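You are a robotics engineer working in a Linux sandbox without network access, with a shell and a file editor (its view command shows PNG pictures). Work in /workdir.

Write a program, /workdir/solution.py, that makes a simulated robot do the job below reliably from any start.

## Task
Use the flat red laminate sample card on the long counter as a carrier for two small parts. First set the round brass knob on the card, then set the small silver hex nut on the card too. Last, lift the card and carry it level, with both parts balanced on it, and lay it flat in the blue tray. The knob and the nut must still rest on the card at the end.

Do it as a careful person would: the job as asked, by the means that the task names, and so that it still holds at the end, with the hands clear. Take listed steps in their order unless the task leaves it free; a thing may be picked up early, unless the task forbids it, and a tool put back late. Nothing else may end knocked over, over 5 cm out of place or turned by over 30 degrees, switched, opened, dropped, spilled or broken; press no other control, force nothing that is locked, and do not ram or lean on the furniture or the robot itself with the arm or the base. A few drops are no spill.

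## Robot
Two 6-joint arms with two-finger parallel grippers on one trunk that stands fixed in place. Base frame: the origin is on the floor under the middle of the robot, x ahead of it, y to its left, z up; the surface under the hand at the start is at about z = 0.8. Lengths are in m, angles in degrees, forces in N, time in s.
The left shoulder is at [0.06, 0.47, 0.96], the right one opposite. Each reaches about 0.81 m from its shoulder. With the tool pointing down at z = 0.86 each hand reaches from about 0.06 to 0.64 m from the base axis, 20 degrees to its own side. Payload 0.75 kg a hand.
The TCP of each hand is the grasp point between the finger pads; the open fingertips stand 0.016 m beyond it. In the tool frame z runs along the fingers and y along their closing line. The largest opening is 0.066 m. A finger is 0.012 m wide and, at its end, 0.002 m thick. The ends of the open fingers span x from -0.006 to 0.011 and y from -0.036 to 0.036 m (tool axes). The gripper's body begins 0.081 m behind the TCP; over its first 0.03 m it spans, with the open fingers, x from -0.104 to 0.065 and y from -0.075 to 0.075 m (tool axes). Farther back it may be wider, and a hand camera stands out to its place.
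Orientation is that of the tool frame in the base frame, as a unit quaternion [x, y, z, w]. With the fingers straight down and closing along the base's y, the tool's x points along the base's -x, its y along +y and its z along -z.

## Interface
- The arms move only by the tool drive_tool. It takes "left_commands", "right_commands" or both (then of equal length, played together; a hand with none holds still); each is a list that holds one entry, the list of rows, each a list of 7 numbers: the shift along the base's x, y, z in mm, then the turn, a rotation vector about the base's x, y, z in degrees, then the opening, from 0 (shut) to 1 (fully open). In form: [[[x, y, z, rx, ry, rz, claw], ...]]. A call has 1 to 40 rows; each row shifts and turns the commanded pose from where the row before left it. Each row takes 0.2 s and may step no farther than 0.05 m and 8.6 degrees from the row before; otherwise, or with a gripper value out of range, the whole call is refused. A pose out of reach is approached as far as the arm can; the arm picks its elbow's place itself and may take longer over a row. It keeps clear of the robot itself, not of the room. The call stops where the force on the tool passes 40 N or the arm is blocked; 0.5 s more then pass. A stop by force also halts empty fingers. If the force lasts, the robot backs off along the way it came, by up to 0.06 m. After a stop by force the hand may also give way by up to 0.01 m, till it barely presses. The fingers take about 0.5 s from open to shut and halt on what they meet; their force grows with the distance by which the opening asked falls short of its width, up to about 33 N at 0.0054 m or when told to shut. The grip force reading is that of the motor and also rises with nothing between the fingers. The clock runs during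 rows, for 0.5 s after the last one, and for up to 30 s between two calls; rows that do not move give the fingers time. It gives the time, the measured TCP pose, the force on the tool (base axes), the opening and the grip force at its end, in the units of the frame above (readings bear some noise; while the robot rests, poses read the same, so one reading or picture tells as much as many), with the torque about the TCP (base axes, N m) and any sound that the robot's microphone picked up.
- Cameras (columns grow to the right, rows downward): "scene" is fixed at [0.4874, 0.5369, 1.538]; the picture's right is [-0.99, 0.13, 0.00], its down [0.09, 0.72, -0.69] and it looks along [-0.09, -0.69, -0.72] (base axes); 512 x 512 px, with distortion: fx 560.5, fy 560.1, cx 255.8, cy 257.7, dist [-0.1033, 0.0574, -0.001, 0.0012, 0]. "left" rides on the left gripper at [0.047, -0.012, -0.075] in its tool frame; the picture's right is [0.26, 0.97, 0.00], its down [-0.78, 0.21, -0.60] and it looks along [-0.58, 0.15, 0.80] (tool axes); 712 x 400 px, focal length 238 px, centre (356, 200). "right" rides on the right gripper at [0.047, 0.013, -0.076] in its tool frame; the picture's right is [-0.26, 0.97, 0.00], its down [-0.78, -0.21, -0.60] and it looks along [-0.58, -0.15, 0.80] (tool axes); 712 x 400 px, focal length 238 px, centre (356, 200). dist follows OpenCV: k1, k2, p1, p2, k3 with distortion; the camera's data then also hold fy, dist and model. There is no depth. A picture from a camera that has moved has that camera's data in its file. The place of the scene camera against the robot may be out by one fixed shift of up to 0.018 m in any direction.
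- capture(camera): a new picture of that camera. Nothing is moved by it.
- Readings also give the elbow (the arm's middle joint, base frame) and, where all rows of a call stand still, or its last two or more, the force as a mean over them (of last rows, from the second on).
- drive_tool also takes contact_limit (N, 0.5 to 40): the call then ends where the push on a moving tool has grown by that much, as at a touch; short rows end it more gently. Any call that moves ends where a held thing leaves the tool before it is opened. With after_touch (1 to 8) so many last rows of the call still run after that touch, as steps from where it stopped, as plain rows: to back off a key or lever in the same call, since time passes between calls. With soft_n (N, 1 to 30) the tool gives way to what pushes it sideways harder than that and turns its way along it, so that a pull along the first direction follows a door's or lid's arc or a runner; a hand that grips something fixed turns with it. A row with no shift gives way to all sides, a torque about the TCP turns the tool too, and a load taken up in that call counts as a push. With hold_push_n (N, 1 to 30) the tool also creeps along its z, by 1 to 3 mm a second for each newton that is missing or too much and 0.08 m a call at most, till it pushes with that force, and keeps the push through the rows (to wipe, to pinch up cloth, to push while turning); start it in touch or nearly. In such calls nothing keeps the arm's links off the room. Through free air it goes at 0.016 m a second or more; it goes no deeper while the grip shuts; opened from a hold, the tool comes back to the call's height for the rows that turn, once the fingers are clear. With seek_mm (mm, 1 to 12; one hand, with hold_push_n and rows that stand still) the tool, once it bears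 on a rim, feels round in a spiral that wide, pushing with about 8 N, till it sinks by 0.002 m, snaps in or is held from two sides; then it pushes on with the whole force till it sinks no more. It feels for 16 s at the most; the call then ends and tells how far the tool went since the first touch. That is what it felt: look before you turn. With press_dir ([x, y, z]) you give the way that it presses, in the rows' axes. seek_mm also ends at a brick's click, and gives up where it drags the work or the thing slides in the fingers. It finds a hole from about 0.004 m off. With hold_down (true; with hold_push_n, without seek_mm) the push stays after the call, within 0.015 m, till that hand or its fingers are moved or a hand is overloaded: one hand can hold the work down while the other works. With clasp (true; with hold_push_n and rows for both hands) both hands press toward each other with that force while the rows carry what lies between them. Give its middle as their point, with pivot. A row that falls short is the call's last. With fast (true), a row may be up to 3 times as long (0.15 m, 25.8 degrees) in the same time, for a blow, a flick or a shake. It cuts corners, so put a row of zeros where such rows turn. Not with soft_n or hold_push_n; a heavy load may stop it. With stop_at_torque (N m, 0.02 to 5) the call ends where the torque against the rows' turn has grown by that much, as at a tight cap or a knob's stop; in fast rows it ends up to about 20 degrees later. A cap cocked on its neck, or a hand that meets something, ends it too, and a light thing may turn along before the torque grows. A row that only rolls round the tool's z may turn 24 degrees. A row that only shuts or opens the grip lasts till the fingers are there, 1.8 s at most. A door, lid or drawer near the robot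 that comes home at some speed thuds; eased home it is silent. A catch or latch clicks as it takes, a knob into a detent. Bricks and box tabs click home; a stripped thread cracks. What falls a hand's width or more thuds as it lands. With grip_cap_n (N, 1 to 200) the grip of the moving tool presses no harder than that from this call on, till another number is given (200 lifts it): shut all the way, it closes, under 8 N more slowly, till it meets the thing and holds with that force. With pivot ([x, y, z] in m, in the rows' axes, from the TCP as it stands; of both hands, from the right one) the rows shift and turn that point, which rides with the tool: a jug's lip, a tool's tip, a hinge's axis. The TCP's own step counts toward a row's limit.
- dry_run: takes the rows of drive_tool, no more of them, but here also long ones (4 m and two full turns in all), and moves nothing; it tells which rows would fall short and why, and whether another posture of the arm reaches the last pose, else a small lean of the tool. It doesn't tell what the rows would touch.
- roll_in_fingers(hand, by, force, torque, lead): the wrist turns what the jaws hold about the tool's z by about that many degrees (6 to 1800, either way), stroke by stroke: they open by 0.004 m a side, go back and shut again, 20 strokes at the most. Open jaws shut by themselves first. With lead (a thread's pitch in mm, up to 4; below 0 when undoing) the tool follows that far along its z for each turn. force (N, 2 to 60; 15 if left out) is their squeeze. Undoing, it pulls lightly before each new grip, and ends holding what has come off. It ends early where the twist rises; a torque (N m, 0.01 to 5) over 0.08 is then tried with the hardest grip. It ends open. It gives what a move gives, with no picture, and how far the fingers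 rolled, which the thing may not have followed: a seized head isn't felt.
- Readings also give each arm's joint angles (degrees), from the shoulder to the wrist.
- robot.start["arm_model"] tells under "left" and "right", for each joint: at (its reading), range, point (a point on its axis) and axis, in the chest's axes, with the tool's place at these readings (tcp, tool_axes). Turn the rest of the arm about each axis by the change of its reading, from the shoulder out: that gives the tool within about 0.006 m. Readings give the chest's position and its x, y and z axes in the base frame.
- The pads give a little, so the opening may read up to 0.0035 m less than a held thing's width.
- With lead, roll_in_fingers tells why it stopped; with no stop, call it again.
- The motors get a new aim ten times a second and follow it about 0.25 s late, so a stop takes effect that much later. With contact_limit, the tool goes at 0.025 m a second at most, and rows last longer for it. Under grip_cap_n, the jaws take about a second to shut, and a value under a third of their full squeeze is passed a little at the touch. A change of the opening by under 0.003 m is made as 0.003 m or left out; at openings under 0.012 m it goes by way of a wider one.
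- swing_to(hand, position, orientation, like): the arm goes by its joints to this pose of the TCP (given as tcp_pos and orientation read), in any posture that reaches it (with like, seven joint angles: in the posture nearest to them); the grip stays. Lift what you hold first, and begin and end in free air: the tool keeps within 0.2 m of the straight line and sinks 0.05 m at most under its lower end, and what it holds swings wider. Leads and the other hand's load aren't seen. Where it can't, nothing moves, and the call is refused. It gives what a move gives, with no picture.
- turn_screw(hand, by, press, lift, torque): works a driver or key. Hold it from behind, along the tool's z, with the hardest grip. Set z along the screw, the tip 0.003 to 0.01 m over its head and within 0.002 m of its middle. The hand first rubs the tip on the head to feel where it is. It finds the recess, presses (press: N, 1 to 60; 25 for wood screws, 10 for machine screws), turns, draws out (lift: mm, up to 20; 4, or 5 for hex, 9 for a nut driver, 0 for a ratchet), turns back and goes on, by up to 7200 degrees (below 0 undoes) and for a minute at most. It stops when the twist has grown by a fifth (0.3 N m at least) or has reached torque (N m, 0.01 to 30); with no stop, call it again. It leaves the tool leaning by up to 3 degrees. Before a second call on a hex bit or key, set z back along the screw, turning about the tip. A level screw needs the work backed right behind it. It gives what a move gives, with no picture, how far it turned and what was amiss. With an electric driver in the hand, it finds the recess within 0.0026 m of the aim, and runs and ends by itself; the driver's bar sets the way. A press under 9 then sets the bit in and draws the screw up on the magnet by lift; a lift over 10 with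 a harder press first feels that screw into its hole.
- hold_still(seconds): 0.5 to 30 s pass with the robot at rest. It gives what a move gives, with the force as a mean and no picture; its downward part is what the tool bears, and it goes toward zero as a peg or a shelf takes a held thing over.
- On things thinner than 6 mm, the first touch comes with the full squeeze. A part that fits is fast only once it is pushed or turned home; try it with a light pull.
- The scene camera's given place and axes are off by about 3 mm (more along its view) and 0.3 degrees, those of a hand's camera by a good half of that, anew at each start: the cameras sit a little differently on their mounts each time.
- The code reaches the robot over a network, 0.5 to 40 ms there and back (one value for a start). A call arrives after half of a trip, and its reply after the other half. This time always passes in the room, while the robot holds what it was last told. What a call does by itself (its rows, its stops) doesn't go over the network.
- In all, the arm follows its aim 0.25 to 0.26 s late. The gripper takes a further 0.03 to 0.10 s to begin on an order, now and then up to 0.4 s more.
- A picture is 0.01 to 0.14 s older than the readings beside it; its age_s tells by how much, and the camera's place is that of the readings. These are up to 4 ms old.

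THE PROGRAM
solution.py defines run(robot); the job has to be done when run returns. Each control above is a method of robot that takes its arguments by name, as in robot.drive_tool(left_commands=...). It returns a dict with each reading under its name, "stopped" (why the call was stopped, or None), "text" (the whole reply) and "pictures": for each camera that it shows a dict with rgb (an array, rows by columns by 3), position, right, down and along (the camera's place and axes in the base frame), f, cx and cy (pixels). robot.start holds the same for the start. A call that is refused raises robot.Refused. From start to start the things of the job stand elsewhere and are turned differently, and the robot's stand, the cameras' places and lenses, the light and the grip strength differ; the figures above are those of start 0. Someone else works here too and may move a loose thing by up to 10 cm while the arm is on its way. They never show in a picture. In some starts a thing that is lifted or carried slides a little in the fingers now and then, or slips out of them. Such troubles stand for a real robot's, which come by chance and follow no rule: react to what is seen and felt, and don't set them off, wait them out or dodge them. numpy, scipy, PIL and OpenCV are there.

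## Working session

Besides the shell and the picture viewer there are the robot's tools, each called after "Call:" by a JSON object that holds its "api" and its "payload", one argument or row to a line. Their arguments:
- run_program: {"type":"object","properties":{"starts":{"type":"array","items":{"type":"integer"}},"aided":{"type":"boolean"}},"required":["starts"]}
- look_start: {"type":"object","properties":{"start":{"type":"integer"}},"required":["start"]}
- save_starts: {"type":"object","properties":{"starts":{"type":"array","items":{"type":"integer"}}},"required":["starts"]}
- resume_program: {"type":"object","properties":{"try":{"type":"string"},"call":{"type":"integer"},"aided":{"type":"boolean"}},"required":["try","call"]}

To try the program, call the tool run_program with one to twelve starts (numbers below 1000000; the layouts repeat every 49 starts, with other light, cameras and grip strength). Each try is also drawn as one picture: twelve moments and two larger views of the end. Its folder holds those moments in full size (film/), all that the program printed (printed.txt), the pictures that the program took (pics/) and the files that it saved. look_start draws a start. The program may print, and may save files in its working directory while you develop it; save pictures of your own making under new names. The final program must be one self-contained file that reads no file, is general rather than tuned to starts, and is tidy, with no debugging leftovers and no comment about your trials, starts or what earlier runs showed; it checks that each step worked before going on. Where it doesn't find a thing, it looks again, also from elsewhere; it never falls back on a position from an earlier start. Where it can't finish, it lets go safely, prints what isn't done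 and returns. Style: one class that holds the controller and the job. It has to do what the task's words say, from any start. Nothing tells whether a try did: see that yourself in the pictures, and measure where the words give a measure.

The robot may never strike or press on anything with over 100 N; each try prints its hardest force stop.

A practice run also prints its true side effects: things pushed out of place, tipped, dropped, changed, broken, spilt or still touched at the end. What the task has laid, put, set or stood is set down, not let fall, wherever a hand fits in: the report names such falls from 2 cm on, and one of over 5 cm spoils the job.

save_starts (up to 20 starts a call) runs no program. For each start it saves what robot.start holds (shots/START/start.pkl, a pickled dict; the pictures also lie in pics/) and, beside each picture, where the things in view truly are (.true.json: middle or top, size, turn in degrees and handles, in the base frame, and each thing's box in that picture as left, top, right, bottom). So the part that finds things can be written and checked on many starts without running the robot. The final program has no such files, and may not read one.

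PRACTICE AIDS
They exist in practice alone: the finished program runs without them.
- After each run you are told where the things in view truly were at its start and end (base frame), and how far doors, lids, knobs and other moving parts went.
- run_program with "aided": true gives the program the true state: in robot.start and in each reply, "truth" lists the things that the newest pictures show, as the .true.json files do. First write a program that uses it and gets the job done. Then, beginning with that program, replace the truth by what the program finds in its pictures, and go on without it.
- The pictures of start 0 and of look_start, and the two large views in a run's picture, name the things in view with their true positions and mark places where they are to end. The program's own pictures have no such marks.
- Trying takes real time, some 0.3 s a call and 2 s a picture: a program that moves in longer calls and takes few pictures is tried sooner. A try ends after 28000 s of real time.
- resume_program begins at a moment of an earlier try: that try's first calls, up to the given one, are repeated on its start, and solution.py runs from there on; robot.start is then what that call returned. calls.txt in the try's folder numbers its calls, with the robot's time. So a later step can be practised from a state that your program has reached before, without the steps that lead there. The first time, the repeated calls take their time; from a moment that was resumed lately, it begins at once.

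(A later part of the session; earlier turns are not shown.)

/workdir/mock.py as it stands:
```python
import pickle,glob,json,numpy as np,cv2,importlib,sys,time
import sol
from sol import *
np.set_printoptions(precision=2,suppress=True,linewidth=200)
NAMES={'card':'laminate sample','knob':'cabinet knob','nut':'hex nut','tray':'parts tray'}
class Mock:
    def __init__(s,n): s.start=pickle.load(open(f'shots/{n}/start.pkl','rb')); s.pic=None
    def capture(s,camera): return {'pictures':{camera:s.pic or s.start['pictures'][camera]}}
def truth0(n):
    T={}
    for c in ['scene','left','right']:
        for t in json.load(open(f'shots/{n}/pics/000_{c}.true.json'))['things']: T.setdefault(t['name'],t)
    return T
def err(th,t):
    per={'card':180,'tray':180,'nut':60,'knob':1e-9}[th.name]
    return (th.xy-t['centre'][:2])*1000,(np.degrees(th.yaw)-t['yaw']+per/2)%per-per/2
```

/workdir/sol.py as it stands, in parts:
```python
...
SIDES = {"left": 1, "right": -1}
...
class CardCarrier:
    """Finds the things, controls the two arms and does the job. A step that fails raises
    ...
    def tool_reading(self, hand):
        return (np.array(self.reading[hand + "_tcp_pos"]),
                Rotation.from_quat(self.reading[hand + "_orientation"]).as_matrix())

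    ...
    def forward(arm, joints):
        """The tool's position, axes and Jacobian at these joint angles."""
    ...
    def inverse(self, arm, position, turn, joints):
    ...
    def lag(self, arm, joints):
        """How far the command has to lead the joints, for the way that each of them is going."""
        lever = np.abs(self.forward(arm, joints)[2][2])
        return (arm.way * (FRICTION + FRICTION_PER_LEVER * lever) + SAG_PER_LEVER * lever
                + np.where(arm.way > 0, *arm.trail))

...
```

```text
  117 t168 r go [ 488.5 -158.1  853. ][ 8.6 10. ] e[-2.  -1.4 -3. ][-0.3 -0.6] F[-13.8 -10.1  -0.2] w53.9 card[ 487. -151.  851.]y-170t1
  118 t170 r go [ 533.7 -205.7  853. ][11.8 10. ] e[ 0.7 -0.6 -1. ][0.4 0. ] F[-11.3  -5.    1.2] w53.9 card[ 535. -197.  853.]y-166t0
  119 t172 r go [ 578.9 -253.4  853. ][15. 10.] e[-0.6 -1.1 -0.2][-0.2 -0.2] F[-21.7  -7.6  -1.6] w53.9 card[ 580. -244.  854.]y-164t0
  120 see s tray ok=True [ 578.8 -252.9] y99 b0.800 s1.69 c0.91 x0.0 err[-4.2 -9.9] 
  121 t174 r go [ 578.8 -252.9  818. ][15. 10.] e[-0.2 -0.   0.5][0.4 0.2] F[3.2 0.8 5.3] w53.9 card[ 580. -243.  820.]y-163t1
  122 t175 r go [ 578.8 -252.9  813. ][15. 10.] e[-1.6 -1.4 -3.6][-0.1 -0.6] F[-14.3  -6.8   1.6] w53.9 card[ 579. -245.  810.]y-164t1
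  123 t176 r tc [ 578.8 -252.9  811. ][15. 10.] e[-0.3 -0.9 -0.4][-0.2 -0.4] F[ 2.7  1.1 -9.2] w53.9 card[ 580. -244.  812.]y-164t0
  124 t177 r tc [ 578.8 -252.9  809. ][15. 10.] e[2.  0.4 4.2][-0.1  0.5] F[22.3  8.3 -5.9] w53.9 card[ 582. -243.  814.]y-164t1
  TOUCH 9.2 card[ 582. -243.  814.]y-164t1 knob[ 569. -251.  830.]y-16t1 nut[ 609. -238.  821.]y-60t1
  126 t182 r go [ 578.8 -252.9  843.2][15. 10.] e[1.3 0.6 3.6][0.1 0.7] F[ 0.5  0.9 -9.2] w66.0 
  127 t184 r go [ 573.5 -254.3  942. ][15. 10.] e[ 2.  -0.5  0.9][-0.3 -0.1] F[ 3.4  0.6 -8.3] w66.0 
  after card[ 582. -243.  807.]y-164t0 knob[ 569. -251.  823.]y-16t0 nut[ 608. -238.  813.]y-59t0
  128 t185 r go [ 575.3 -253.9  904.6][15. 10.] e[0.4 0.7 3.5][0.  0.3] F[-4.9 -3.   2.2] w66.0 
  129 see r card ok=True [ 587.5 -247.5] y15 b0.804 s1.42 c0.74 x1.4 err[ 5.5 -4.5] z[ 0.4  0.1 -0.2 -3.4  0.1 -1.2]
  129 see r knob ok=True [ 574.2 -256.9] y4 b0.810 s1.42 c0.73 x0.0 err[ 5.2 -5.9] z[ 0.4  0.1 -0.2 -3.4  0.1 -1.2]
  129 see r nut ok=True [ 613.5 -244.7] y29 b0.810 s1.18 c1.00 x0.0 err[ 5.5 -6.7] z[ 0.4  0.1 -0.2 -3.4  0.2 -1.2]
  130 t187 r go [ 573.4 -254.5  940.7][15. 10.] e[-1.3  1.1  1.3][-0.3  0.1] F[ 0.5 -1.3 -8.6] w66.0 
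  131 t191 r go [ 120. -220. 1020.][70.  0.] e[2.4 7.6 9. ][0.1 1. ] F[3.8 9.6 0.3] w66.0 
Done.
calls 131

start 19: the program ran to its end; ended at 213 s after 148 calls; force stops 5, the hardest at 45 N; side effects: disc sander tipped; disc sander was pushed out of place; picture: runs/008_start19/film.png
truly, at the start (base frame, m): cabinet knob middle [0.438, 0.123, 0.813], turned 36.0 degrees; laminate sample middle [0.306, -0.147, 0.803], turned 154.0 degrees; hex nut middle [0.505, -0.075, 0.803], turned -37.0 degrees; parts tray middle [0.397, -0.376, 0.82], turned -125.0 degrees; disc sander switch middle [0.376, 0.33, 0.871], slid to -0.0 (shut 0.0, open 0.012); disc sander middle [0.373, 0.336, 0.856], turned -58.0 degrees; masonry bit middle [0.67, -0.001, 0.805], turned -82.0 degrees
truly, at the end (base frame, m): cabinet knob middle [0.396, -0.373, 0.823], turned 56.0 degrees; laminate sample middle [0.413, -0.373, 0.807], turned 178.0 degrees; hex nut middle [0.439, -0.372, 0.813], turned -5.0 degrees; parts tray middle [0.399, -0.371, 0.82], turned -125.0 degrees; disc sander switch middle [0.342, 0.281, 0.846], slid to -0.0 (shut 0.0, open 0.012); disc sander middle [0.341, 0.297, 0.842], turned -23.0 degrees
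truly, parts that move: disc sander switch slides from 0 (shut) to 12 (open) mm: -0 at the start, -0 to -0 on the way, -0 at the end
-0.   0.8] F[10.6 13.9 -4. ] w53.8 card[ 337. -197.  858.]y160t1
  131 t189 r go [ 340.8 -260.9  853. ][-12.5   5. ] e[-1.1  0.9  2. ][ 0.1 -0.2] F[13.3 10.9 -4.1] w53.8 card[ 358. -260.  855.]y166t1
  132 t191 r go [ 366.7 -320.2  853. ][-6.2  5. ] e[-0.1 -0.2 -1.4][-0.2 -0.3] F[15.1  8.9 -2.5] w53.8 card[ 385. -319.  851.]y172t1
  133 t193 r go [ 392.6 -379.4  853. ][0. 5.] e[-2.9 -0.1 -3. ][ 0.4 -0.7] F[-12.9  -2.1   0.5] w53.8 card[ 408. -376.  850.]y179t2
  134 see s tray ok=True [ 392.5 -379.2] y55 b0.800 s1.65 c0.86 x0.0 err[-4.5 -3.2] 
  135 t195 r go [ 392.5 -379.2  818. ][0. 5.] e[-0.1  1.4  1.8][0.5 0.1] F[2.4 0.3 7.5] w53.8 card[ 411. -374.  820.]y179t1
  136 t196 r go [ 392.5 -379.2  813. ][0. 5.] e[-0.1 -0.3 -0.3][0.  0.1] F[2.2 0.8 6.5] w53.8 card[ 411. -376.  813.]y178t1
  137 t197 r tc [ 392.5 -379.2  811. ][0. 5.] e[-0.3 -1.1 -1.1][-0.2 -0.2] F[-7.3 -1.3  4.5] w53.8 card[ 410. -377.  810.]y178t1
  138 t198 r tc [ 392.5 -379.2  809. ][0. 5.] e[ 0.2 -0.8 -0.1][-0.2 -0.1] F[-0.2  0.3  5.5] w53.8 card[ 411. -376.  809.]y178t1
  139 t199 r tc [ 392.5 -379.2  807. ][0. 5.] e[-0.4 -1.2  0.5][-0.2 -0.2] F[1.3 0.8 7.9] w53.8 card[ 411. -377.  808.]y178t1
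  140 t200 r tc [ 392.5 -379.2  805. ][0. 5.] e[ 0.  -1.1  1.6][-0.2 -0.1] F[-2.1 -0.6 10.1] w53.8 card[ 411. -376.  807.]y178t0
  141 t200 r tc [ 392.5 -379.2  803. ][0. 5.] e[ 0.4 -1.   3.5][-0.1 -0.1] F[ 0.4  0.  15.9] w53.8 card[ 411. -376.  807.]y178t0
  TOUCH 2.5 card[ 411. -376.  807.]y178t0 knob[ 395. -376.  823.]y56t0 nut[ 438. -374.  814.]y-5t0
  143 t206 r go [ 392.5 -379.2  836.5][0. 5.] e[ 0.2 -1.4 -0.5][-0.7  0.2] F[ -1.2  -0.5 -11.7] w65.9 
  144 t208 r go [ 395.9 -379.2  941.1][0. 5.] e[1.6 0.4 1.6][-0.3  0. ] F[ -0.3   0.7 -11.1] w65.9 
  after card[ 413. -373.  807.]y178t0 knob[ 396. -373.  823.]y56t0 nut[ 439. -372.  813.]y-5t0
  145 t209 r go [ 404.6 -380.2  904.7][0. 5.] e[ 0.2 -0.1  1.2][ 0.1 -0.3] F[2.2 1.3 6.7] w65.9 
  146 see r card ok=True [ 403.6 -374.7] y-0 b0.804 s1.49 c0.88 x0.5 err[-9.4 -1.7] z[ 0.2 -0.2  0.1 -1.8  3.   0.3]
  146 see r knob ok=True [ 386.5 -376.7] y-1 b0.810 s1.29 c0.44 x0.2 err[-9.5 -3.7] z[ 0.2 -0.2  0.1 -1.8  3.2  0.3]
  146 see r nut ok=True [ 429.9 -373.2] y27 b0.810 s1.16 c1.00 x0.0 err[-9.1 -1.2] z[ 0.2 -0.2  0.1 -1.8  3.2  0.3]
  147 t210 r go [ 405.8 -380.2  940.4][0. 5.] e[-0.9  0.5 -1.1][0.1 0. ] F[  0.5  -0.2 -11.4] w65.9 
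  148 t213 r go [ 120. -220. 1020.][70.  0.] e[1.7 2.7 0.4][-0.2 -0.2] F[ -2.  -12.3  -9. ] w65.9 
Done.
calls 148

start 21: the program ran to its end; ended at 158 s after 113 calls; force stops 0; side effects: none; picture: runs/008_start21/film.png
truly, at the start (base frame, m): cabinet knob middle [0.454, 0.153, 0.813], turned -180.0 degrees; laminate sample middle [0.381, 0.032, 0.803], turned -53.0 degrees; hex nut middle [0.573, -0.053, 0.803], turned -172.0 degrees; parts tray middle [0.473, -0.193, 0.82], turned 169.0 degrees; disc sander switch middle [0.376, 0.43, 0.871], slid to -0.0 (shut 0.0, open 0.012); disc sander middle [0.373, 0.436, 0.856], turned -58.0 degrees; masonry bit middle [0.67, 0.099, 0.805], turned -82.0 degrees
truly, at the end (base frame, m): cabinet knob middle [0.512, -0.207, 0.823], turned 125.0 degrees; laminate sample middle [0.512, -0.188, 0.807], turned -105.0 degrees; hex nut middle [0.517, -0.16, 0.813], turned 143.0 degrees; parts tray middle [0.537, -0.2, 0.82], turned 169.0 degrees; disc sander switch middle [0.376, 0.43, 0.871], slid to -0.0 (shut 0.0, open 0.012); disc sander middle [0.373, 0.436, 0.856], turned -58.0 degrees
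truly, parts that move: disc sander switch slides from 0 (shut) to 12 (open) mm: -0 at the start, -0 to -0 on the way, -0 at the end
 r go [ 456.9 -137.6  853. ][87.9 25. ] e[-0.9 -1.7  0.5][0.3 0. ] F[16.9 10.4 -3.6] w53.9 card[ 452. -134.  853.]y-92t1
  96 t136 r go [ 479.8 -192.7  853. ][75. 25.] e[0.4 0.2 1.3][-0.2  0.2] F[17.4  7.7 -3.9] w53.9 card[ 477. -188.  854.]y-105t1
  97 see s tray ok=True [ 550.5 -201. ] y169 b0.800 s1.40 c0.37 x0.0 err[10.5 -0. ] 
  98 t137 r go [ 521.1 -195.   853. ][75. 25.] e[-2.6 -1.2  3. ][0. 0.] F[-18.1  -6.6  -0.7] w53.9 card[ 515. -192.  855.]y-105t1
  99 see s tray ok=True [ 547.3 -200.1] y168 b0.800 s1.39 c0.26 x0.0 err[7.3 0.9] 
  100 t139 r go [ 518.  -193.8  818. ][75. 25.] e[ 2.7 -0.9  2.8][0.1 0.2] F[4.3 0.6 5.3] w53.9 card[ 517. -190.  820.]y-105t0
  101 t140 r go [ 518.  -193.8  813. ][75. 25.] e[-0.   0.9 -0.2][-0.   0.3] F[4.5 2.  4.4] w53.9 card[ 515. -188.  812.]y-105t1
  102 t141 r tc [ 518.  -193.8  811. ][75. 25.] e[-0.5  0.2  0.3][ 0.1 -0. ] F[3.1 1.  4.9] w53.9 card[ 514. -189.  810.]y-105t1
  103 t142 r tc [ 518.  -193.8  809. ][75. 25.] e[-0.3 -0.1 -0.3][-0.  -0.1] F[5.5 1.1 5. ] w53.9 card[ 514. -189.  808.]y-105t1
  104 t143 r tc [ 518.  -193.8  807. ][75. 25.] e[-0.1 -0.1  1.2][0.1 0. ] F[5.2 1.2 7. ] w53.9 card[ 514. -189.  807.]y-105t1
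  105 t144 r tc [ 518.  -193.8  805. ][75. 25.] e[0.2 0.2 2.9][0.  0.1] F[0.2 0.2 9.4] w53.9 card[ 514. -189.  807.]y-105t1
  106 t145 r tc [ 518.  -193.8  803. ][75. 25.] e[0.4 0.3 4.9][0.  0.1] F[-2.3 -1.7  9.8] w53.9 card[ 514. -189.  807.]y-105t0
  TOUCH 3.9 card[ 514. -189.  807.]y-105t0 knob[ 514. -207.  823.]y126t0 nut[ 519. -160.  814.]y143t0
  108 t150 r go [ 518.  -193.8  837.9][75. 25.] e[-1.7  0.1 -5.4][-0.4 -0.2] F[-2.7 -1.4 -9.8] w63.9 
  109 t152 r go [ 508.9 -227.9  945.7][75. 25.] e[ 0.3  1.9 -0.6][-0.  -0.3] F[-2.3 -0.6 -9.8] w63.9 
  after card[ 512. -188.  807.]y-105t0 knob[ 512. -207.  823.]y125t0 nut[ 517. -160.  813.]y143t0
  110 t153 r go [ 510.5 -222.1  899.7][75. 25.] e[ 1.7 -0.3  3.5][ 0.  -0.2] F[4.9 0.5 6.7] w63.9 
  111 see r card ok=True [ 516.  -186.6] y74 b0.804 s1.35 c0.78 x0.9 err[4.  1.4] z[ 0.1 -0.2  0.2 -0.  -1.1  3.7]
  111 see r knob ok=True [ 516.2 -203.2] y1 b0.810 s1.45 c0.38 x0.3 err[4.2 3.8] z[ 0.1 -0.1  0.2  0.1 -1.1  3.7]
  111 see r nut ok=True [ 521.3 -159. ] y-7 b0.810 s1.19 c1.00 x0.0 err[4.3 1. ] z[ 0.1 -0.1  0.2  0.  -1.1  3.7]
  112 t154 r go [ 506.9 -235.6  942.3][75. 25.] e[-1.   0.3 -0.8][0.3 0.3] F[ -1.9  -0.4 -10.6] w63.9 
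  113 t158 r go [ 120. -220. 1020.][70.  0.] e[3.2 1.9 1.5][-0.   1.9] F[ 0.9 -0.2 -9.4] w63.9 
Done.
calls 113

start 23: the program ran to its end; ended at 204 s after 139 calls; force stops 0; side effects: none; picture: runs/008_start23/film.png
truly, at the start (base frame, m): cabinet knob middle [0.478, 0.254, 0.813], turned -7.0 degrees; laminate sample middle [0.466, 0.117, 0.803], turned -109.0 degrees; hex nut middle [0.661, 0.119, 0.803], turned 125.0 degrees; parts tray middle [0.431, -0.161, 0.82], turned -146.0 degrees; disc sander switch middle [0.426, 0.53, 0.871], slid to -0.0 (shut 0.0, open 0.012)
truly, at the end (base frame, m): cabinet knob middle [0.431, -0.176, 0.823], turned -16.0 degrees; laminate sample middle [0.437, -0.161, 0.807], turned -120.0 degrees; hex nut middle [0.45, -0.136, 0.813], turned 106.0 degrees; parts tray middle [0.431, -0.161, 0.82], turned -146.0 degrees
truly, parts that move: disc sander switch slides from 0 (shut) to 12 (open) mm: -0 at the start, -0 to -0 on the way, -0 at the end
 803.]y-91t0 knob[367.  18. 819.]y13t0 nut[364.  62. 810.]y134t0
  122 t177 r go [365.4  32.8 853. ][88.6 15. ] e[ 1.9  0.2 -8.3][-0.7 -0. ] F[ -3.1  -3.1 -10.8] w54.1 card[368.  30. 846.]y-92t1
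  123 t179 r go [389.4 -30.3 853. ][79.1 15. ] e[0.4 1.5 4.2][0.5 0.1] F[16.3 19.9 -2.6] w54.1 card[391. -32. 858.]y-100t1
  124 t181 r go [413.4 -93.5 853. ][69.5 15. ] e[ 0.  -0.6  0.6][0.1 0.1] F[16.1 16.7 -2.8] w54.1 card[413. -98. 854.]y-110t1
  125 t183 r go [ 437.4 -156.6  853. ][60. 15.] e[0.1 0.  1.8][0.  0.3] F[16.7 12.2 -3.7] w54.1 card[ 437. -161.  855.]y-120t1
  126 see s tray ok=True [ 437.5 -156.6] y33 b0.800 s1.49 c0.68 x0.0 err[6.5 4.4] 
  127 t185 r go [ 437.5 -156.6  818. ][60. 15.] e[-1.6 -0.6  1.6][0.3 0.2] F[2.8 1.9 5.8] w54.1 card[ 435. -161.  819.]y-119t1
  128 t186 r go [ 437.5 -156.6  813. ][60. 15.] e[-1.1 -1.7 -1.4][ 0.2 -0.1] F[-0.3  0.9  4.9] w54.1 card[ 436. -162.  811.]y-119t1
  129 t187 r tc [ 437.5 -156.6  811. ][60. 15.] e[-1.8 -1.3 -1.7][-0.2 -0.3] F[-8.5 -8.7  2.7] w54.1 card[ 435. -161.  809.]y-120t1
  130 t188 r tc [ 437.5 -156.6  809. ][60. 15.] e[-0.5 -0.5  0.6][-0.3  0.2] F[-5.1 -5.2  4.1] w54.1 card[ 436. -161.  809.]y-120t1
  131 t189 r tc [ 437.5 -156.6  807. ][60. 15.] e[-0.3 -0.7  1.3][ 0.  -0.1] F[-7.5 -7.6  5.8] w54.1 card[ 436. -161.  808.]y-119t1
  132 t190 r tc [ 437.5 -156.6  805. ][60. 15.] e[-0.3 -0.5  3.3][-0.1  0. ] F[-7.3 -7.4  7. ] w54.1 card[ 436. -161.  808.]y-120t1
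  TOUCH 4.3 card[ 436. -161.  808.]y-120t1 knob[ 431. -176.  824.]y-16t1 nut[ 450. -135.  814.]y106t1
  134 t196 r go [ 437.5 -156.6  838.3][60. 15.] e[ 0.2  0.8 -0.2][-0.4  0.1] F[-1.8 -1.9 -9.8] w63.7 
  135 t198 r go [ 430.  -169.7  943.3][60. 15.] e[ 1.8  2.  -0.9][-0.4 -0. ] F[ -1.8  -0.2 -10.9] w63.7 
  after card[ 437. -161.  807.]y-120t0 knob[ 431. -176.  823.]y-16t0 nut[ 450. -136.  813.]y106t0
  136 t199 r go [ 433.2 -166.   903.7][60. 15.] e[1.7 0.8 3.6][-0.4  0.2] F[3.6 2.1 6.5] w63.7 
  137 see r card ok=True [ 437.2 -154.5] y60 b0.804 s1.35 c0.76 x0.0 err[0.2 6.5] z[-0.2 -0.3 -0.2  2.9 -0.6  0.1]
  137 see r knob ok=True [ 433.3 -169.6] y-0 b0.810 s1.38 c0.57 x0.0 err[2.3 6.4] z[-0.2 -0.3 -0.3  2.8 -0.6  0.1]
  137 see r nut ok=True [ 451.5 -129.7] y15 b0.810 s1.19 c1.00 x0.0 err[1.5 6.3] z[-0.2 -0.3 -0.3  2.8 -0.6  0.1]
  138 t201 r go [ 430.5 -170.7  941.2][60. 15.] e[-1.7 -0.1 -2. ][0.1 0. ] F[-0.9  0.4 -9.8] w63.7 
  139 t204 r go [ 120. -220. 1020.][70.  0.] e[6.  2.9 6.7][-0.6  1.5] F[ 1.5  4.3 -4.2] w63.7 
Done.
calls 139

start 25: the program ran to its end; ended at 338 s after 230 calls; force stops 0; side effects: none; picture: runs/008_start25/film.png
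truly, at the start (base frame, m): cabinet knob middle [0.484, 0.323, 0.813], turned -139.0 degrees; laminate sample middle [0.486, 0.079, 0.803], turned -99.0 degrees; hex nut middle [0.619, 0.128, 0.803], turned -4.0 degrees; parts tray middle [0.431, -0.164, 0.82], turned -137.0 degrees; disc sander switch middle [0.426, 0.53, 0.871], slid to -0.0 (shut 0.0, open 0.012); disc sander middle [0.423, 0.536, 0.856], turned -58.0 degrees
truly, at the end (base frame, m): cabinet knob middle [0.43, -0.171, 0.823], turned -167.0 degrees; laminate sample middle [0.438, -0.157, 0.807], turned -125.0 degrees; hex nut middle [0.455, -0.135, 0.813], turned -18.0 degrees; parts tray middle [0.429, -0.162, 0.82], turned -137.0 degrees
truly, parts that move: disc sander switch slides from 0 (shut) to 12 (open) mm: -0 at the start, -0 to -0 on the way, -0 at the end
 0.3] F[ 0.4  0.9 -9.2] w54.0 card[366.   4. 853.]y-93t0
  213 t314 r go [376.2 -50.7 853. ][81.4  5. ] e[ 1.7 -1.5  2.2][0.  0.1] F[14.2 19.2 -3.7] w54.0 card[392. -53. 856.]y-104t1
  214 t316 r go [ 400.8 -104.1  853. ][70.7  5. ] e[0.9 0.3 0.7][-0.1  0.2] F[ 5.   5.3 -8.5] w54.0 card[ 416. -105.  854.]y-114t0
  215 t318 r go [ 425.5 -157.4  853. ][60.  5.] e[0.3 0.7 0.9][0.4 0.3] F[14.9 13.3 -4.4] w54.0 card[ 440. -159.  854.]y-124t0
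  216 see s tray ok=True [ 425.4 -157.2] y43 b0.800 s1.72 c0.78 x0.0 err[-5.6  6.8] 
  217 t320 r go [ 425.4 -157.2  818. ][60.  5.] e[-1.8 -0.8 -1.8][ 0.3 -0.4] F[-5.6 -5.5  2.4] w54.0 card[ 438. -160.  816.]y-124t1
  218 t321 r go [ 425.4 -157.2  813. ][60.  5.] e[1.5 0.5 2.2][-0.3  0.3] F[2.4 0.6 5.5] w54.0 card[ 441. -159.  815.]y-125t1
  219 t322 r tc [ 425.4 -157.2  811. ][60.  5.] e[-0.4 -0.2  0.1][ 0.3 -0. ] F[1.9 2.4 5.9] w54.0 card[ 439. -159.  811.]y-124t0
  220 t323 r tc [ 425.4 -157.2  809. ][60.  5.] e[-0.2 -1.  -0.6][-0.2 -0.1] F[1.  0.8 4.9] w54.0 card[ 439. -160.  809.]y-125t0
  221 t324 r tc [ 425.4 -157.2  807. ][60.  5.] e[-0.3 -0.2  0.3][ 0.2 -0.1] F[-4.9 -4.9  5.9] w54.0 card[ 439. -159.  807.]y-124t0
  222 t325 r tc [ 425.4 -157.2  805. ][60.  5.] e[0.1 0.2 2. ][0.2 0.2] F[ 4.   1.3 12.9] w54.0 card[ 439. -159.  807.]y-124t0
  223 t326 r tc [ 425.4 -157.2  803. ][60.  5.] e[0.2 0.2 4. ][0.2 0.2] F[ 7.   5.1 15. ] w54.0 card[ 439. -159.  807.]y-124t0
  TOUCH 3.0 card[ 439. -159.  807.]y-124t0 knob[ 430. -172.  823.]y-166t0 nut[ 456. -136.  814.]y-18t0
  225 t331 r go [ 425.4 -157.2  837. ][60.  5.] e[-0.1 -0.7 -1.7][-0.4 -0. ] F[ 0.4 -0.4 -9.7] w64.1 
  226 t333 r go [ 427.1 -154.3  941.1][60.  5.] e[ 1.8  1.1 -0.1][-0.4  0.3] F[ 2.   0.2 -8.4] w64.1 
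  after card[ 438. -157.  807.]y-125t0 knob[ 430. -171.  823.]y-167t0 nut[ 455. -135.  813.]y-18t0
  227 t334 r go [ 428.6 -150.1  904.7][60.  5.] e[0.4 0.6 1.6][ 0.1 -0.1] F[2.2 1.2 6.3] w64.1 
  228 see r card ok=True [ 424.6 -151.3] y60 b0.804 s1.44 c0.84 x0.2 err[-13.4   5.7] z[-0.5 -0.3 -0.2  4.   2.8  0.2]
  228 see r knob ok=True [ 418.2 -166.3] y-6 b0.810 s1.35 c0.52 x0.1 err[-11.8   4.7] z[-0.5 -0.3 -0.2  3.9  2.9  0.1]
  228 see r nut ok=True [ 440.  -128.3] y17 b0.810 s1.15 c1.00 x0.0 err[-15.    6.7] z[-0.5 -0.3 -0.2  3.9  2.9  0. ]
  229 t335 r go [ 429.2 -149.1  940.4][60.  5.] e[ 0.  -1.4  0.2][ 0.2 -0.2] F[ 0.1  1.7 -8.8] w64.1 
  230 t338 r go [ 120. -220. 1020.][70.  0.] e[2.8 2.2 3.8][-0.3  1. ] F[ 4.6 12.4  3.8] w64.1 
Done.
calls 230

start 44: the program ran to its end; ended at 220 s after 139 calls; force stops 0; side effects: none; picture: runs/008_start44/film.png
truly, at the start (base frame, m): cabinet knob middle [0.357, 0.039, 0.813], turned 81.0 degrees; laminate sample middle [0.44, 0.005, 0.803], turned 71.0 degrees; hex nut middle [0.529, 0.009, 0.803], turned 34.0 degrees; parts tray middle [0.42, -0.242, 0.82], turned -156.0 degrees; disc sander switch middle [0.426, 0.38, 0.871], slid to -0.0 (shut 0.0, open 0.012); disc sander middle [0.423, 0.386, 0.856], turned -58.0 degrees; masonry bit middle [0.72, 0.049, 0.805], turned -82.0 degrees
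truly, at the end (base frame, m): cabinet knob middle [0.446, 0.017, 0.819], turned 83.0 degrees; laminate sample middle [0.44, 0.005, 0.803], turned 71.0 degrees; hex nut middle [0.529, 0.009, 0.803], turned 34.0 degrees; parts tray middle [0.42, -0.242, 0.82], turned -156.0 degrees; disc sander switch middle [0.426, 0.38, 0.871], slid to -0.0 (shut 0.0, open 0.012); disc sander middle [0.423, 0.386, 0.856], turned -58.0 degrees
truly, parts that move: disc sander switch slides from 0 (shut) to 12 (open) mm: -0 at the start, -0 to -0 on the way, -0 at the end
7 -2.2 -0.7]
  124 t194 l go [452.3  37.7 892.6][-90.  30.] e[ 0.6 -2.9  3.7][-0.   0.5] F[-18.1  14.5  -2.2] w26.8 
  125 see l card ok=True [450.6  -1.8] y72 b0.800 s1.41 c0.77 x0.1 err[10.6 -6.8] z[ 0.1  0.4 -0.7 -0.7 -2.1 -0.6]
  125 see l knob ok=True [456.8   7.3] y2 b0.806 s1.46 c0.49 x0.2 err[10.8 -9.7] z[ 0.1  0.5 -0.7 -0.6 -2.2 -0.7]
  after card[440.   5. 803.]y71t0 knob[446.  17. 819.]y83t0 nut[529.   9. 803.]y34t0
TRANSFER nut None card[440.   5. 803.]y71t0 knob[446.  17. 819.]y83t0 nut[529.   9. 803.]y34t0
  126 t196 l go [452.3  59.4 943.3][-90.  30.] e[ 3.8  0.1 -2.1][0.5 0.1] F[ -3.4   1.4 -10. ] w26.8 
  127 t199 l go [ 120.  220. 1020.][-70.   0.] e[ 3.  -0.8  4.5][-0.9  2.6] F[  4.4 -12.5   3.9] w26.8 
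  128 t203 r go [450.6 -82.6 951. ][90. 35.] e[-3.5  0.2 -2.5][ 0.8 -0.8] F[-12.1  -7.2  -1.3] w66.0 
  129 t204 r go [450.6 -49.4 888.8][90. 35.] e[-2.9 -1.  -0.6][ 0.1 -0.1] F[-13.4 -10.9   2. ] w66.0 
  130 see r card ok=True [437.   12.4] y71 b0.800 s1.54 c0.85 x0.1 err[-3.   7.4] z[-0.3 -0.  -0.2  2.2  0.1 -0. ]
  130 see r knob ok=True [443.1  29.9] y9 b0.806 s1.13 c0.33 x0.1 err[-2.9 12.9] z[-0.3 -0.1 -0.1  2.3  0.  -0. ]
  after card[440.   5. 803.]y71t0 knob[446.  17. 819.]y83t0 nut[529.   9. 803.]y34t0
TRANSFER nut None card[440.   5. 803.]y71t0 knob[446.  17. 819.]y83t0 nut[529.   9. 803.]y34t0
  131 t206 r go [450.6 -79.1 944.3][90. 35.] e[ 1.4  1.9 -4.5][-0.2  0.1] F[ 0.2  1.8 -8.1] w66.0 
  132 t209 r go [ 120. -220. 1020.][70.  0.] e[2.  1.3 3.1][0.4 2.2] F[ 4.3 11.9  2.5] w66.0 
  133 t212 l go [372.   29.8 957.4][-15.  30.] e[-6.2  0.2 -3.2][-0.8  0.7] F[-9.3 17.6 -3.6] w26.8 
  134 t214 l go [398.8  22.7 892.6][-15.  30.] e[-3.4  0.4 -8.1][-0.7 -0. ] F[-9.6 15.2  1.5] w26.8 
  135 see l card ok=True [449.3  -5.7] y72 b0.800 s1.59 c0.85 x1.5 err[  9.3 -10.7] z[ 0.1  0.9 -0.8 -1.4 -2.2 -0.9]
  136 t215 l go [411.1   4.5 892.6][-15.  30.] e[ 0.4  1.4 -3.2][-0.6  0.3] F[-11.9  20.   -2.3] w26.8 
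  137 see l card ok=True [450.8  -4.6] y71 b0.800 s1.61 c0.82 x0.5 err[10.8 -9.6] z[ 0.1  0.9 -0.9 -1.8 -2.2 -0.9]
  137 see l knob ok=True [460.9   8.4] y9 b0.806 s1.26 c0.45 x0.2 err[14.9 -8.6] z[ 0.1  0.9 -0.9 -1.7 -2.2 -0.9]
  after card[440.   5. 803.]y71t0 knob[446.  17. 819.]y83t0 nut[529.   9. 803.]y34t0
  138 t217 l go [390.2  10.1 943.3][-15.  30.] e[-4.3 -5.8  5.2][-0.4  0.2] F[-0.3  1.2 -9.7] w26.8 
  139 t220 l go [ 120.  220. 1020.][-70.   0.] e[-0.4  0.6  4.5][ 0.6 -0.3] F[  3.7 -12.1   4.8] w26.8 
Not done.
calls 139
```

```bash
cd /workdir && cat > lagdata.py <<'EOF'
import pickle,glob,sys
from mock import *
class R:
    def __init__(s,st): s.start=st
def load(run):
    st,log=pickle.load(open(f'runs/{run}/log.pkl','rb'))
    J=CardCarrier(R(st)); rows=[]
    cmd={h:list(J.tool_reading(h)) for h in SIDES}; qc={h:J.arms[h].joints.copy() for h in SIDES}
    last=None
    for kind,n,a,r in log:
        if kind=='drive':
            h=[k for k in a if k.endswith('_commands')][0].split('_')[0]; arm=J.arms[h]; J.reading=r
            path=[qc[h].copy()]
            for row in a[h+'_commands'][0]:
                cmd[h][0]=cmd[h][0]+np.array(row[:3])/1000; cmd[h][1]=Rotation.from_rotvec(row[3:6],degrees=True).as_matrix()@cmd[h][1]
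                qc[h]=J.inverse(arm,*cmd[h],qc[h]); path.append(qc[h].copy())
            seed=np.radians(np.delete(r[h+'_joint angles'],2)); q0=arm.joints
            arm.joints=J.inverse(arm,*J.tool_reading(h),seed)
            if r['stopped']: cmd[h]=list(J.tool_reading(h)); qc[h]=arm.joints.copy()
            last=dict(run=run,n=n,hand=h,q0=q0,q=arm.joints.copy(),qc=qc[h].copy(),path=np.array(path),lever=J.forward(arm,arm.joints)[2][2],stopped=r['stopped'],F=np.array(r[h+'_ft_force']),move=None,J=J.forward(arm,arm.joints)[2])
            rows.append(last)
        elif kind=='move' and last: last['move']=r
    return rows
if __name__=='__main__':
    allr={}
    for d in sorted(glob.glob('runs/00[78]_*')):
        run=d.split('/')[1]; allr[run]=load(run)
    pickle.dump(allr,open('lag.pkl','wb'))
EOF
python3 lagdata.py && python3 - <<'EOF'
import pickle,numpy as np
np.set_printoptions(precision=2,suppress=True,linewidth=220,floatmode='fixed',sign='+')
A=pickle.load(open('/workdir/lag.pkl','rb'))
for r in A['008_start18'][-42:]:
    m=r['move']
    print(r['n'],r['hand'][0],'dq',np.degrees(r['q']-r['q0'])[:4],'lag',np.degrees(r['qc']-r['q']),m and m['way'].astype(int)[:4],'lev',r['lever'][1:3], m and (m['err'][2]*1000).round(1))
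EOF
```

```text
83 r dq [+0.04 +0.07 -0.08 -0.15] lag [+0.08 +1.07 -0.60 -0.44 +0.17 +0.28] [+1 +1 +1 -1] lev [-0.63 -0.36] 4.1
85 r dq [-0.30 -0.02 +0.12 -0.29] lag [+0.38 +1.08 -0.72 -0.15 +0.66 +0.16] None lev [-0.63 -0.36] None
86 r dq [+0.31 -3.86 -3.00 +0.63] lag [+0.09 -1.99 -1.00 -0.39 +0.85 +0.09] [+1 -1 -1 +1] lev [-0.63 -0.38] 9.5
87 r dq [ +7.14  -6.35 +13.33  -6.88] lag [+0.20 -2.16 -0.12 -0.39 +0.38 +0.64] [+1 -1 +1 -1] lev [-0.59 -0.35] -0.3
88 r dq [+8.53 -4.66 +9.04 -7.47] lag [-0.16 -1.81 -0.95 +0.56 +1.24 -0.36] [+1 -1 +1 -1] lev [-0.55 -0.33] -1.4
90 r dq [-0.15 +2.59 +0.19 +0.05] lag [-0.20 +0.89 -0.77 +0.42 +0.18 -0.40] [+1 +1 +1 -1] lev [-0.55 -0.32] -1.0
91 r dq [+0.00 +0.46 +0.19 -0.24] lag [-0.23 +0.76 -0.59 +0.25 +0.20 -0.58] [-1 +1 +1 -1] lev [-0.55 -0.32] -0.4
92 r dq [-0.04 +0.01 +0.53 -0.04] lag [-0.25 +0.83 -0.89 -0.00 +0.75 -0.54] [-1 +1 +1 -1] lev [-0.55 -0.32] -0.9
93 r dq [-0.02 +0.05 +0.15 -0.21] lag [-0.23 +0.97 -1.54 +0.08 +1.16 -0.38] [-1 +1 -1 -1] lev [-0.55 -0.32] -0.1
94 r dq [+0.03 +0.19 -0.13 -0.15] lag [-0.26 +0.98 -1.35 +0.12 +0.76 -0.34] [-1 +1 -1 -1] lev [-0.55 -0.32] 0.8
95 r dq [-0.03 +0.35 -0.10 -0.60] lag [-0.23 +0.84 -1.19 +0.60 +0.39 -0.65] [-1 +1 -1 -1] lev [-0.55 -0.32] 1.1
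96 r dq [+0.03 +0.05 +0.01 -0.41] lag [-0.27 +0.99 -0.56 +0.38 +0.47 -0.60] [-1 +1 +1 +1] lev [-0.55 -0.32] 3.2
97 r dq [+0.06 +0.06 +0.03 -0.11] lag [-0.33 +0.94 -0.59 +0.49 +0.74 -0.42] None lev [-0.55 -0.32] None
98 r dq [-0.02 -2.88 -1.46 +1.79] lag [-0.31 -2.06 -1.04 +0.52 +0.45 -0.72] [-1 -1 -1 +1] lev [-0.55 -0.33] 0.2
99 r dq [ +2.89 -11.92  -1.76  +3.54] lag [-0.11 -1.91 -0.96 +0.59 +0.79 -0.45] [+1 -1 -1 +1] lev [-0.53 -0.35] 1.3
100 r dq [ -3.25 +12.33 -14.30 +12.32] lag [-0.27 +0.97 -1.65 +0.44 +0.75 -0.05] [-1 +1 -1 +1] lev [-0.54 -0.31] -1.8
102 r dq [-0.51 +5.19 +3.69 -0.03] lag [-0.28 +0.88 -0.82 +0.21 +0.59 -0.27] [-1 +1 +1 -1] lev [-0.54 -0.30] -0.7
103 r dq [+0.01 +0.20 +0.02 -0.29] lag [-0.29 +0.68 -0.84 +0.50 +0.56 -0.29] None lev [-0.54 -0.30] None
105 r dq [+0.07 +1.39 +1.28 -1.20] lag [-0.20 +0.99 -1.12 +0.55 +0.56 -0.57] [+1 +1 +1 -1] lev [-0.54 -0.30] -0.4
106 r dq [-0.05 +0.53 +0.18 -0.03] lag [-0.33 +0.98 -1.35 +0.72 +0.86 -0.67] [-1 +1 +1 +1] lev [-0.54 -0.30] -1.1
107 r dq [-0.01 +0.36 -0.47 +0.40] lag [-0.35 +0.78 -1.58 +0.61 +0.73 -0.60] [-1 +1 -1 +1] lev [-0.54 -0.30] -0.3
108 r dq [-0.07 +0.11 +0.16 +0.11] lag [-0.27 +0.85 -1.10 +0.45 +0.95 -0.34] [-1 +1 +1 -1] lev [-0.54 -0.30] -0.1
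109 r dq [-0.00 +0.04 +0.23 -0.01] lag [-0.14 +0.98 -1.25 +0.44 +0.97 -0.58] [+1 +1 +1 -1] lev [-0.54 -0.29] 0.4
110 r dq [+0.04 +0.13 +0.04 -0.13] lag [-0.18 +1.03 -1.21 +0.55 +0.93 -0.65] [+1 +1 +1 -1] lev [-0.54 -0.29] 1.1
111 r dq [+0.04 +0.02 -0.01 -0.12] lag [-0.22 +1.18 -1.12 +0.65 +0.73 -0.69] [+1 +1 +1 -1] lev [-0.54 -0.29] 3.1
113 r dq [+0.02 -0.03 +0.07 +0.05] lag [-0.24 +1.22 -1.19 +0.60 +0.86 -0.81] None lev [-0.54 -0.30] None
114 r dq [+0.06 -3.51 -3.76 +0.33] lag [-0.25 -2.24 -1.21 +0.52 +0.55 -0.96] [+1 -1 -1 +1] lev [-0.54 -0.31] -0.1
115 r dq [-7.29 -4.16 +6.54 +0.91] lag [-0.32 -1.80 -0.70 +0.22 +0.21 -0.43] [-1 -1 +1 +1] lev [-0.53 -0.31] 5.0
116 r dq [-7.52 -1.08 +3.05 +1.18] lag [-0.34 -1.86 -0.68 +0.03 +0.47 -0.34] [-1 -1 +1 +1] lev [-0.53 -0.31] -0.5
117 r dq [-7.71 +0.31 -0.10 +1.60] lag [-0.33 +0.81 -1.35 -0.04 +0.32 -0.63] [-1 +1 -1 +1] lev [-0.53 -0.31] -3.0
118 r dq [-7.68 +1.93 -3.83 +2.15] lag [-0.15 +0.73 -1.44 -0.29 +0.69 -0.00] [-1 +1 -1 +1] lev [-0.55 -0.32] -1.0
119 r dq [-7.18 +3.83 -7.17 +2.25] lag [+0.10 +0.77 -1.56 -0.79 +0.58 +0.19] [-1 +1 -1 +1] lev [-0.57 -0.33] -0.2
121 r dq [+0.07 +2.28 +2.71 +0.15] lag [+0.20 +1.07 -1.41 -0.78 +0.87 +0.52] [+1 +1 +1 -1] lev [-0.57 -0.32] 0.5
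122 r dq [+0.21 +1.00 -0.12 -0.90] lag [+0.22 +0.76 -1.50 -0.62 +0.66 +0.35] [+1 +1 +1 -1] lev [-0.57 -0.31] -3.6
123 r dq [+0.07 +0.05 -0.32 -0.22] lag [+0.17 -2.29 -1.18 -0.70 +0.12 +0.22] [+1 -1 +1 +1] lev [-0.57 -0.32] -0.4
124 r dq [+0.08 -0.25 +0.04 -0.15] lag [+0.09 -1.87 -1.13 -0.55 +0.46 +0.10] [-1 -1 +1 +1] lev [-0.57 -0.32] 4.2
125 r dq [+0.02 -0.23 +0.19 +0.22] lag [+0.07 -1.64 -1.32 -0.77 +0.71 +0.54] None lev [-0.57 -0.32] None
126 r dq [-0.04 -2.62 -1.63 +0.06] lag [+0.11 -1.62 -2.09 -0.76 +1.19 +0.42] [-1 -1 -1 +1] lev [-0.57 -0.33] 3.6
127 r dq [ -0.13  -4.34 -10.96  +0.37] lag [+0.27 -2.14 -0.96 -0.69 +0.47 +0.26] [+1 -1 -1 +1] lev [-0.56 -0.34] 0.9
128 r dq [+0.21 +0.54 +5.78 -0.22] lag [+0.12 +0.95 -0.89 -0.42 +0.37 +0.07] [+1 +1 +1 +1] lev [-0.56 -0.34] 3.5
130 r dq [+0.00 -1.50 -3.92 -0.10] lag [+0.02 -1.69 -1.32 -0.53 +0.52 -0.15] [-1 -1 -1 -1] lev [-0.56 -0.33] 1.3
131 r dq [+52.92 -53.31 +54.54  +1.30] lag [+0.26 -1.20 +1.02 -0.60 -0.13 +0.20] [+1 -1 -1 -1] lev [-0.27 -0.30] 9.0
```

```bash
cd /workdir && grep -v " go \| tc " runs/008_start0/printed.txt | cut -c1-170 | head -70
```

```text
  3 see s tray ok=True [ 634.1 -310.7] y95 b0.800 s1.88 c0.93 x0.0 err[  9.1 -11.7] 
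  3 see s card ok=True [425.8 -27.7] y12 b0.800 s1.79 c0.77 x0.0 err[ 4.8 -3.7] 
  6 see r tray ok=True [ 627.9 -317.8] y92 b0.800 s1.28 c0.42 x3.7 err[  2.9 -18.8] z[ 0.6 -0.2 -0.1 -5.5 -0.5 -0.7]
  8 see s tray ok=True [ 634.1 -310.9] y95 b0.800 s1.93 c0.88 x0.0 err[  9.1 -11.9] 
TRANSFER knob None card[421. -24. 803.]y12t0 knob[406. 182. 813.]y-100t0 nut[626.  72. 803.]y-150t0
  11 see l card ok=True [419.9 -19.7] y13 b0.800 s1.50 c0.85 x0.5 err[-1.1  4.3] z[-0.1 -0.5 -0.3  1.1  0.2  0.1]
TAKE knob left cost 0.5
  16 see l knob ok=True [405.8 180.3] y4 b0.800 s1.70 c0.74 x0.2 err[-0.2 -1.7] z[-0.1 -0.6 -0.4  1.2  0.1  0.1]
  18 see l knob ok=True [411.8 177.5] y-3 b0.800 s1.50 c0.76 x0.5 err[ 5.8 -4.5] z[-0.1 -0.4 -0.3  1.1 -0.5 -0.1]
  21 see l knob ok=True [415.7 178.9] y2 b0.800 s1.56 c0.76 x1.4 err[ 9.7 -3.1] z[-0.  -0.2 -0.3  1.  -1.5 -0.5]
  GRIP w14.0 f32.4 card[421. -24. 803.]y12t0 knob[403. 181. 813.]y-106t1 nut[626.  72. 803.]y-150t0
  27 see l card ok=True [426.2 -23.5] y13 b0.800 s1.30 c0.69 x0.2 err[5.2 0.5] z[-0.  -0.2 -0.3  0.9 -1.  -0.6]
  TOUCH -3.2 card[421. -24. 803.]y12t0 knob[435. -18. 819.]y-102t1 nut[626.  72. 803.]y-150t0
  after card[421. -24. 803.]y12t0 knob[434. -19. 819.]y-103t0 nut[626.  72. 803.]y-150t0
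TRANSFER nut None card[421. -24. 803.]y12t0 knob[434. -19. 819.]y-103t0 nut[626.  72. 803.]y-150t0
  42 see l card ok=True [437.3 -20.6] y13 b0.800 s1.41 c0.76 x2.0 err[16.3  3.4] z[ 0.1 -0.  -0.8 -0.3 -0.8 -0.1]
  42 see l knob ok=True [454.8 -15.3] y-4 b0.806 s1.33 c0.61 x0.0 err[20.8  3.7] z[ 0.1 -0.  -0.9 -0.3 -0.8 -0. ]
TAKE nut left cost 2.9
  47 see l nut ok=True [635.5  68.8] y2 b0.800 s1.18 c0.96 x0.2 err[ 9.5 -3.2] z[ 0.1  0.1 -0.8 -0.5 -0.9 -0.1]
  49 see l nut ok=True [635.8  71.5] y0 b0.800 s1.18 c0.73 x0.4 err[ 9.8 -0.5] z[ 0.1  0.3 -0.8 -0.6 -1.2 -0.3]
  TOUCH 2.1 card[421. -24. 803.]y12t0 knob[434. -19. 819.]y-103t0 nut[626.  72. 803.]y-150t0
  57 see l nut ok=True [637.3  72.3] y-2 b0.800 s1.19 c0.50 x1.1 err[11.3  0.3] z[ 0.1  0.2 -0.7 -1.1 -1.5 -0.6]
  GRIP w16.8 f33.1 card[421. -24. 803.]y12t0 knob[434. -19. 819.]y-103t0 nut[629.  73. 804.]y-151t0
  64 see l card ok=True [435.1 -24.7] y12 b0.800 s1.48 c0.73 x0.2 err[14.1 -0.7] z[ 0.1  0.2 -0.7 -0.8 -1.9 -0.3]
  TOUCH 6.2 card[421. -24. 803.]y12t0 knob[434. -19. 819.]y-103t0 nut[393. -31. 812.]y-108t1
  after card[421. -24. 803.]y12t0 knob[434. -19. 819.]y-103t0 nut[368. -17. 807.]y-95t25
TRANSFER card None card[421. -24. 803.]y12t0 knob[434. -19. 819.]y-103t0 nut[368. -17. 807.]y-95t25
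  76 see r card ok=True [438.  -34.1] y9 b0.800 s1.51 c0.72 x0.7 err[ 17.  -10.1] z[ 0.5 -0.1 -0.2 -5.3 -1.5 -0.6]
  76 see r knob ok=True [454.1 -29.3] y0 b0.806 s1.32 c0.50 x0.0 err[ 20.1 -10.3] z[ 0.6 -0.1 -0.2 -5.3 -1.5 -0.6]
Looking again: the nut is not to be seen on the card.
  79 see s tray ok=True [ 627.9 -317.8] y95 b0.800 s1.87 c0.86 x0.0 err[  2.9 -18.8] 
  79 see s card ok=True [419.6 -35. ] y11 b0.800 s1.53 c0.66 x0.0 err[ -1.4 -11. ] 
TRANSFER nut None card[421. -24. 803.]y12t0 knob[434. -19. 819.]y-103t0 nut[368. -17. 807.]y-95t25
  82 see r card ok=True [438.6 -33. ] y9 b0.800 s1.44 c0.72 x0.2 err[17.6 -9. ] z[ 0.5  0.  -0.1 -5.2 -1.9 -0.5]
  82 see r knob ok=True [456.7 -26.4] y3 b0.806 s1.22 c0.49 x0.1 err[22.7 -7.4] z[ 0.6  0.  -0.1 -5.3 -1.9 -0.6]
  82 see r nut ok=True [382.7 -26. ] y0 b0.800 s1.17 c0.35 x0.1 err[14.7 -9. ] z[ 0.6  0.  -0.1 -5.3 -2.  -0.5]
  after card[421. -24. 803.]y12t0 knob[434. -19. 819.]y-103t0 nut[368. -17. 807.]y-95t25
TRANSFER nut None card[421. -24. 803.]y12t0 knob[434. -19. 819.]y-103t0 nut[368. -17. 807.]y-95t25
  87 see l card ok=True [433.  -24.5] y12 b0.800 s1.36 c0.62 x0.3 err[12.  -0.5] z[ 0.1  0.1 -0.8 -0.6 -1.5 -0.3]
  87 see l knob ok=True [450.4 -20.3] y4 b0.806 s1.26 c0.42 x0.1 err[16.4 -1.3] z[ 0.1  0.1 -0.8 -0.6 -1.6 -0.3]
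  after card[421. -24. 803.]y12t0 knob[434. -19. 819.]y-103t0 nut[368. -17. 807.]y-95t25
TRANSFER nut None card[421. -24. 803.]y12t0 knob[434. -19. 819.]y-103t0 nut[368. -17. 807.]y-95t25
  92 see r card ok=True [439.8 -32.2] y9 b0.800 s1.49 c0.77 x0.1 err[18.8 -8.2] z[ 0.6  0.1 -0.1 -5.5 -2.2 -0.5]
  92 see r knob ok=True [457.3 -24.6] y-14 b0.806 s1.19 c0.47 x0.1 err[23.3 -5.6] z[ 0.6  0.1 -0.1 -5.5 -2.4 -0.7]
  92 see r nut ok=True [383.4 -22.2] y5 b0.800 s1.01 c0.30 x0.2 err[15.4 -5.2] z[ 0.6  0.1 -0.1 -5.5 -2.5 -0.6]
TAKE nut right cost 1.0
  95 see r nut ok=True [383.1 -19.8] y-8 b0.800 s1.20 c0.52 x0.2 err[15.1 -2.8] z[ 0.5  0.1 -0.  -5.2 -2.7 -0.6]
  97 see r nut ok=True [381.  -21.9] y-6 b0.800 s1.19 c0.66 x1.7 err[13.  -4.9] z[ 0.4  0.5 -0.1 -4.4 -2.7 -1.2]
  TOUCH 10.8 card[421. -24. 803.]y12t0 knob[434. -19. 819.]y-103t0 nut[368. -17. 807.]y-95t25
  102 see r nut ok=True [382.2 -21.1] y0 b0.800 s1.07 c0.34 x2.6 err[14.2 -4.1] z[ 0.5  0.2 -0.1 -5.  -2.8 -0.7]
  GRIP w0.0 f24.2 card[421. -24. 803.]y12t0 knob[434. -19. 819.]y-103t0 nut[368. -17. 807.]y-95t25
Looking again: the fingers missed the nut.
  108 see s tray ok=True [ 627.9 -317.7] y95 b0.800 s1.88 c0.88 x0.0 err[  2.9 -18.7] 
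  108 see s card ok=True [419.6 -34.9] y12 b0.800 s1.53 c0.69 x0.0 err[ -1.4 -10.9] 
TRANSFER nut None card[421. -24. 803.]y12t0 knob[434. -19. 819.]y-103t0 nut[368. -17. 807.]y-95t25
  111 see r card ok=True [438.1 -30.3] y9 b0.800 s1.42 c0.72 x0.1 err[17.1 -6.3] z[ 0.5  0.2 -0.1 -4.8 -2.4 -0.7]
  111 see r knob ok=True [455.1 -24.5] y-1 b0.806 s1.23 c0.47 x0.1 err[21.1 -5.5] z[ 0.5  0.2 -0.1 -4.8 -2.4 -0.7]
  111 see r nut ok=True [381.5 -23.9] y-1 b0.800 s1.16 c0.34 x0.0 err[13.5 -6.9] z[ 0.5  0.2 -0.  -4.8 -2.4 -0.8]
  after card[421. -24. 803.]y12t0 knob[434. -19. 819.]y-103t0 nut[368. -17. 807.]y-95t25
TRANSFER nut None card[421. -24. 803.]y12t0 knob[434. -19. 819.]y-103t0 nut[368. -17. 807.]y-95t25
  116 see l card ok=True [430.4 -22.9] y13 b0.800 s1.40 c0.62 x0.3 err[9.4 1.1] z[ 0.1  0.  -0.9 -0.2 -1.  -0.2]
  116 see l knob ok=True [448.3 -19.1] y-0 b0.806 s1.27 c0.39 x0.1 err[14.3 -0.1] z[ 0.1  0.  -0.9 -0.3 -1.1 -0.2]
  after card[421. -24. 803.]y12t0 knob[434. -19. 819.]y-103t0 nut[368. -17. 807.]y-95t25
TRANSFER nut None card[421. -24. 803.]y12t0 knob[434. -19. 819.]y-103t0 nut[368. -17. 807.]y-95t25
  121 see r card ok=True [438.2 -30. ] y10 b0.800 s1.49 c0.72 x0.1 err[17.2 -6. ] z[ 0.5  0.1 -0.1 -4.9 -2.4 -0.8]
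  121 see r knob ok=True [455.6 -23.4] y-12 b0.806 s1.21 c0.50 x0.0 err[21.6 -4.4] z[ 0.5  0.1 -0.1 -4.9 -2.5 -0.9]
  121 see r nut ok=True [383.4 -20.7] y-12 b0.800 s0.91 c0.56 x0.1 err[15.4 -3.7] z[ 0.6  0.1 -0.1 -5.  -2.4 -1.2]
  after card[421. -24. 803.]y12t0 knob[434. -19. 819.]y-103t0 nut[368. -17. 807.]y-95t25
TRANSFER nut None card[421. -24. 803.]y12t0 knob[434. -19. 819.]y-103t0 nut[368. -17. 807.]y-95t25
  126 see l card ok=True [429.5 -21.5] y13 b0.800 s1.36 c0.61 x0.2 err[8.5 2.5] z[ 0.1 -0.  -0.9 -0.2 -0.6 -0.3]
```

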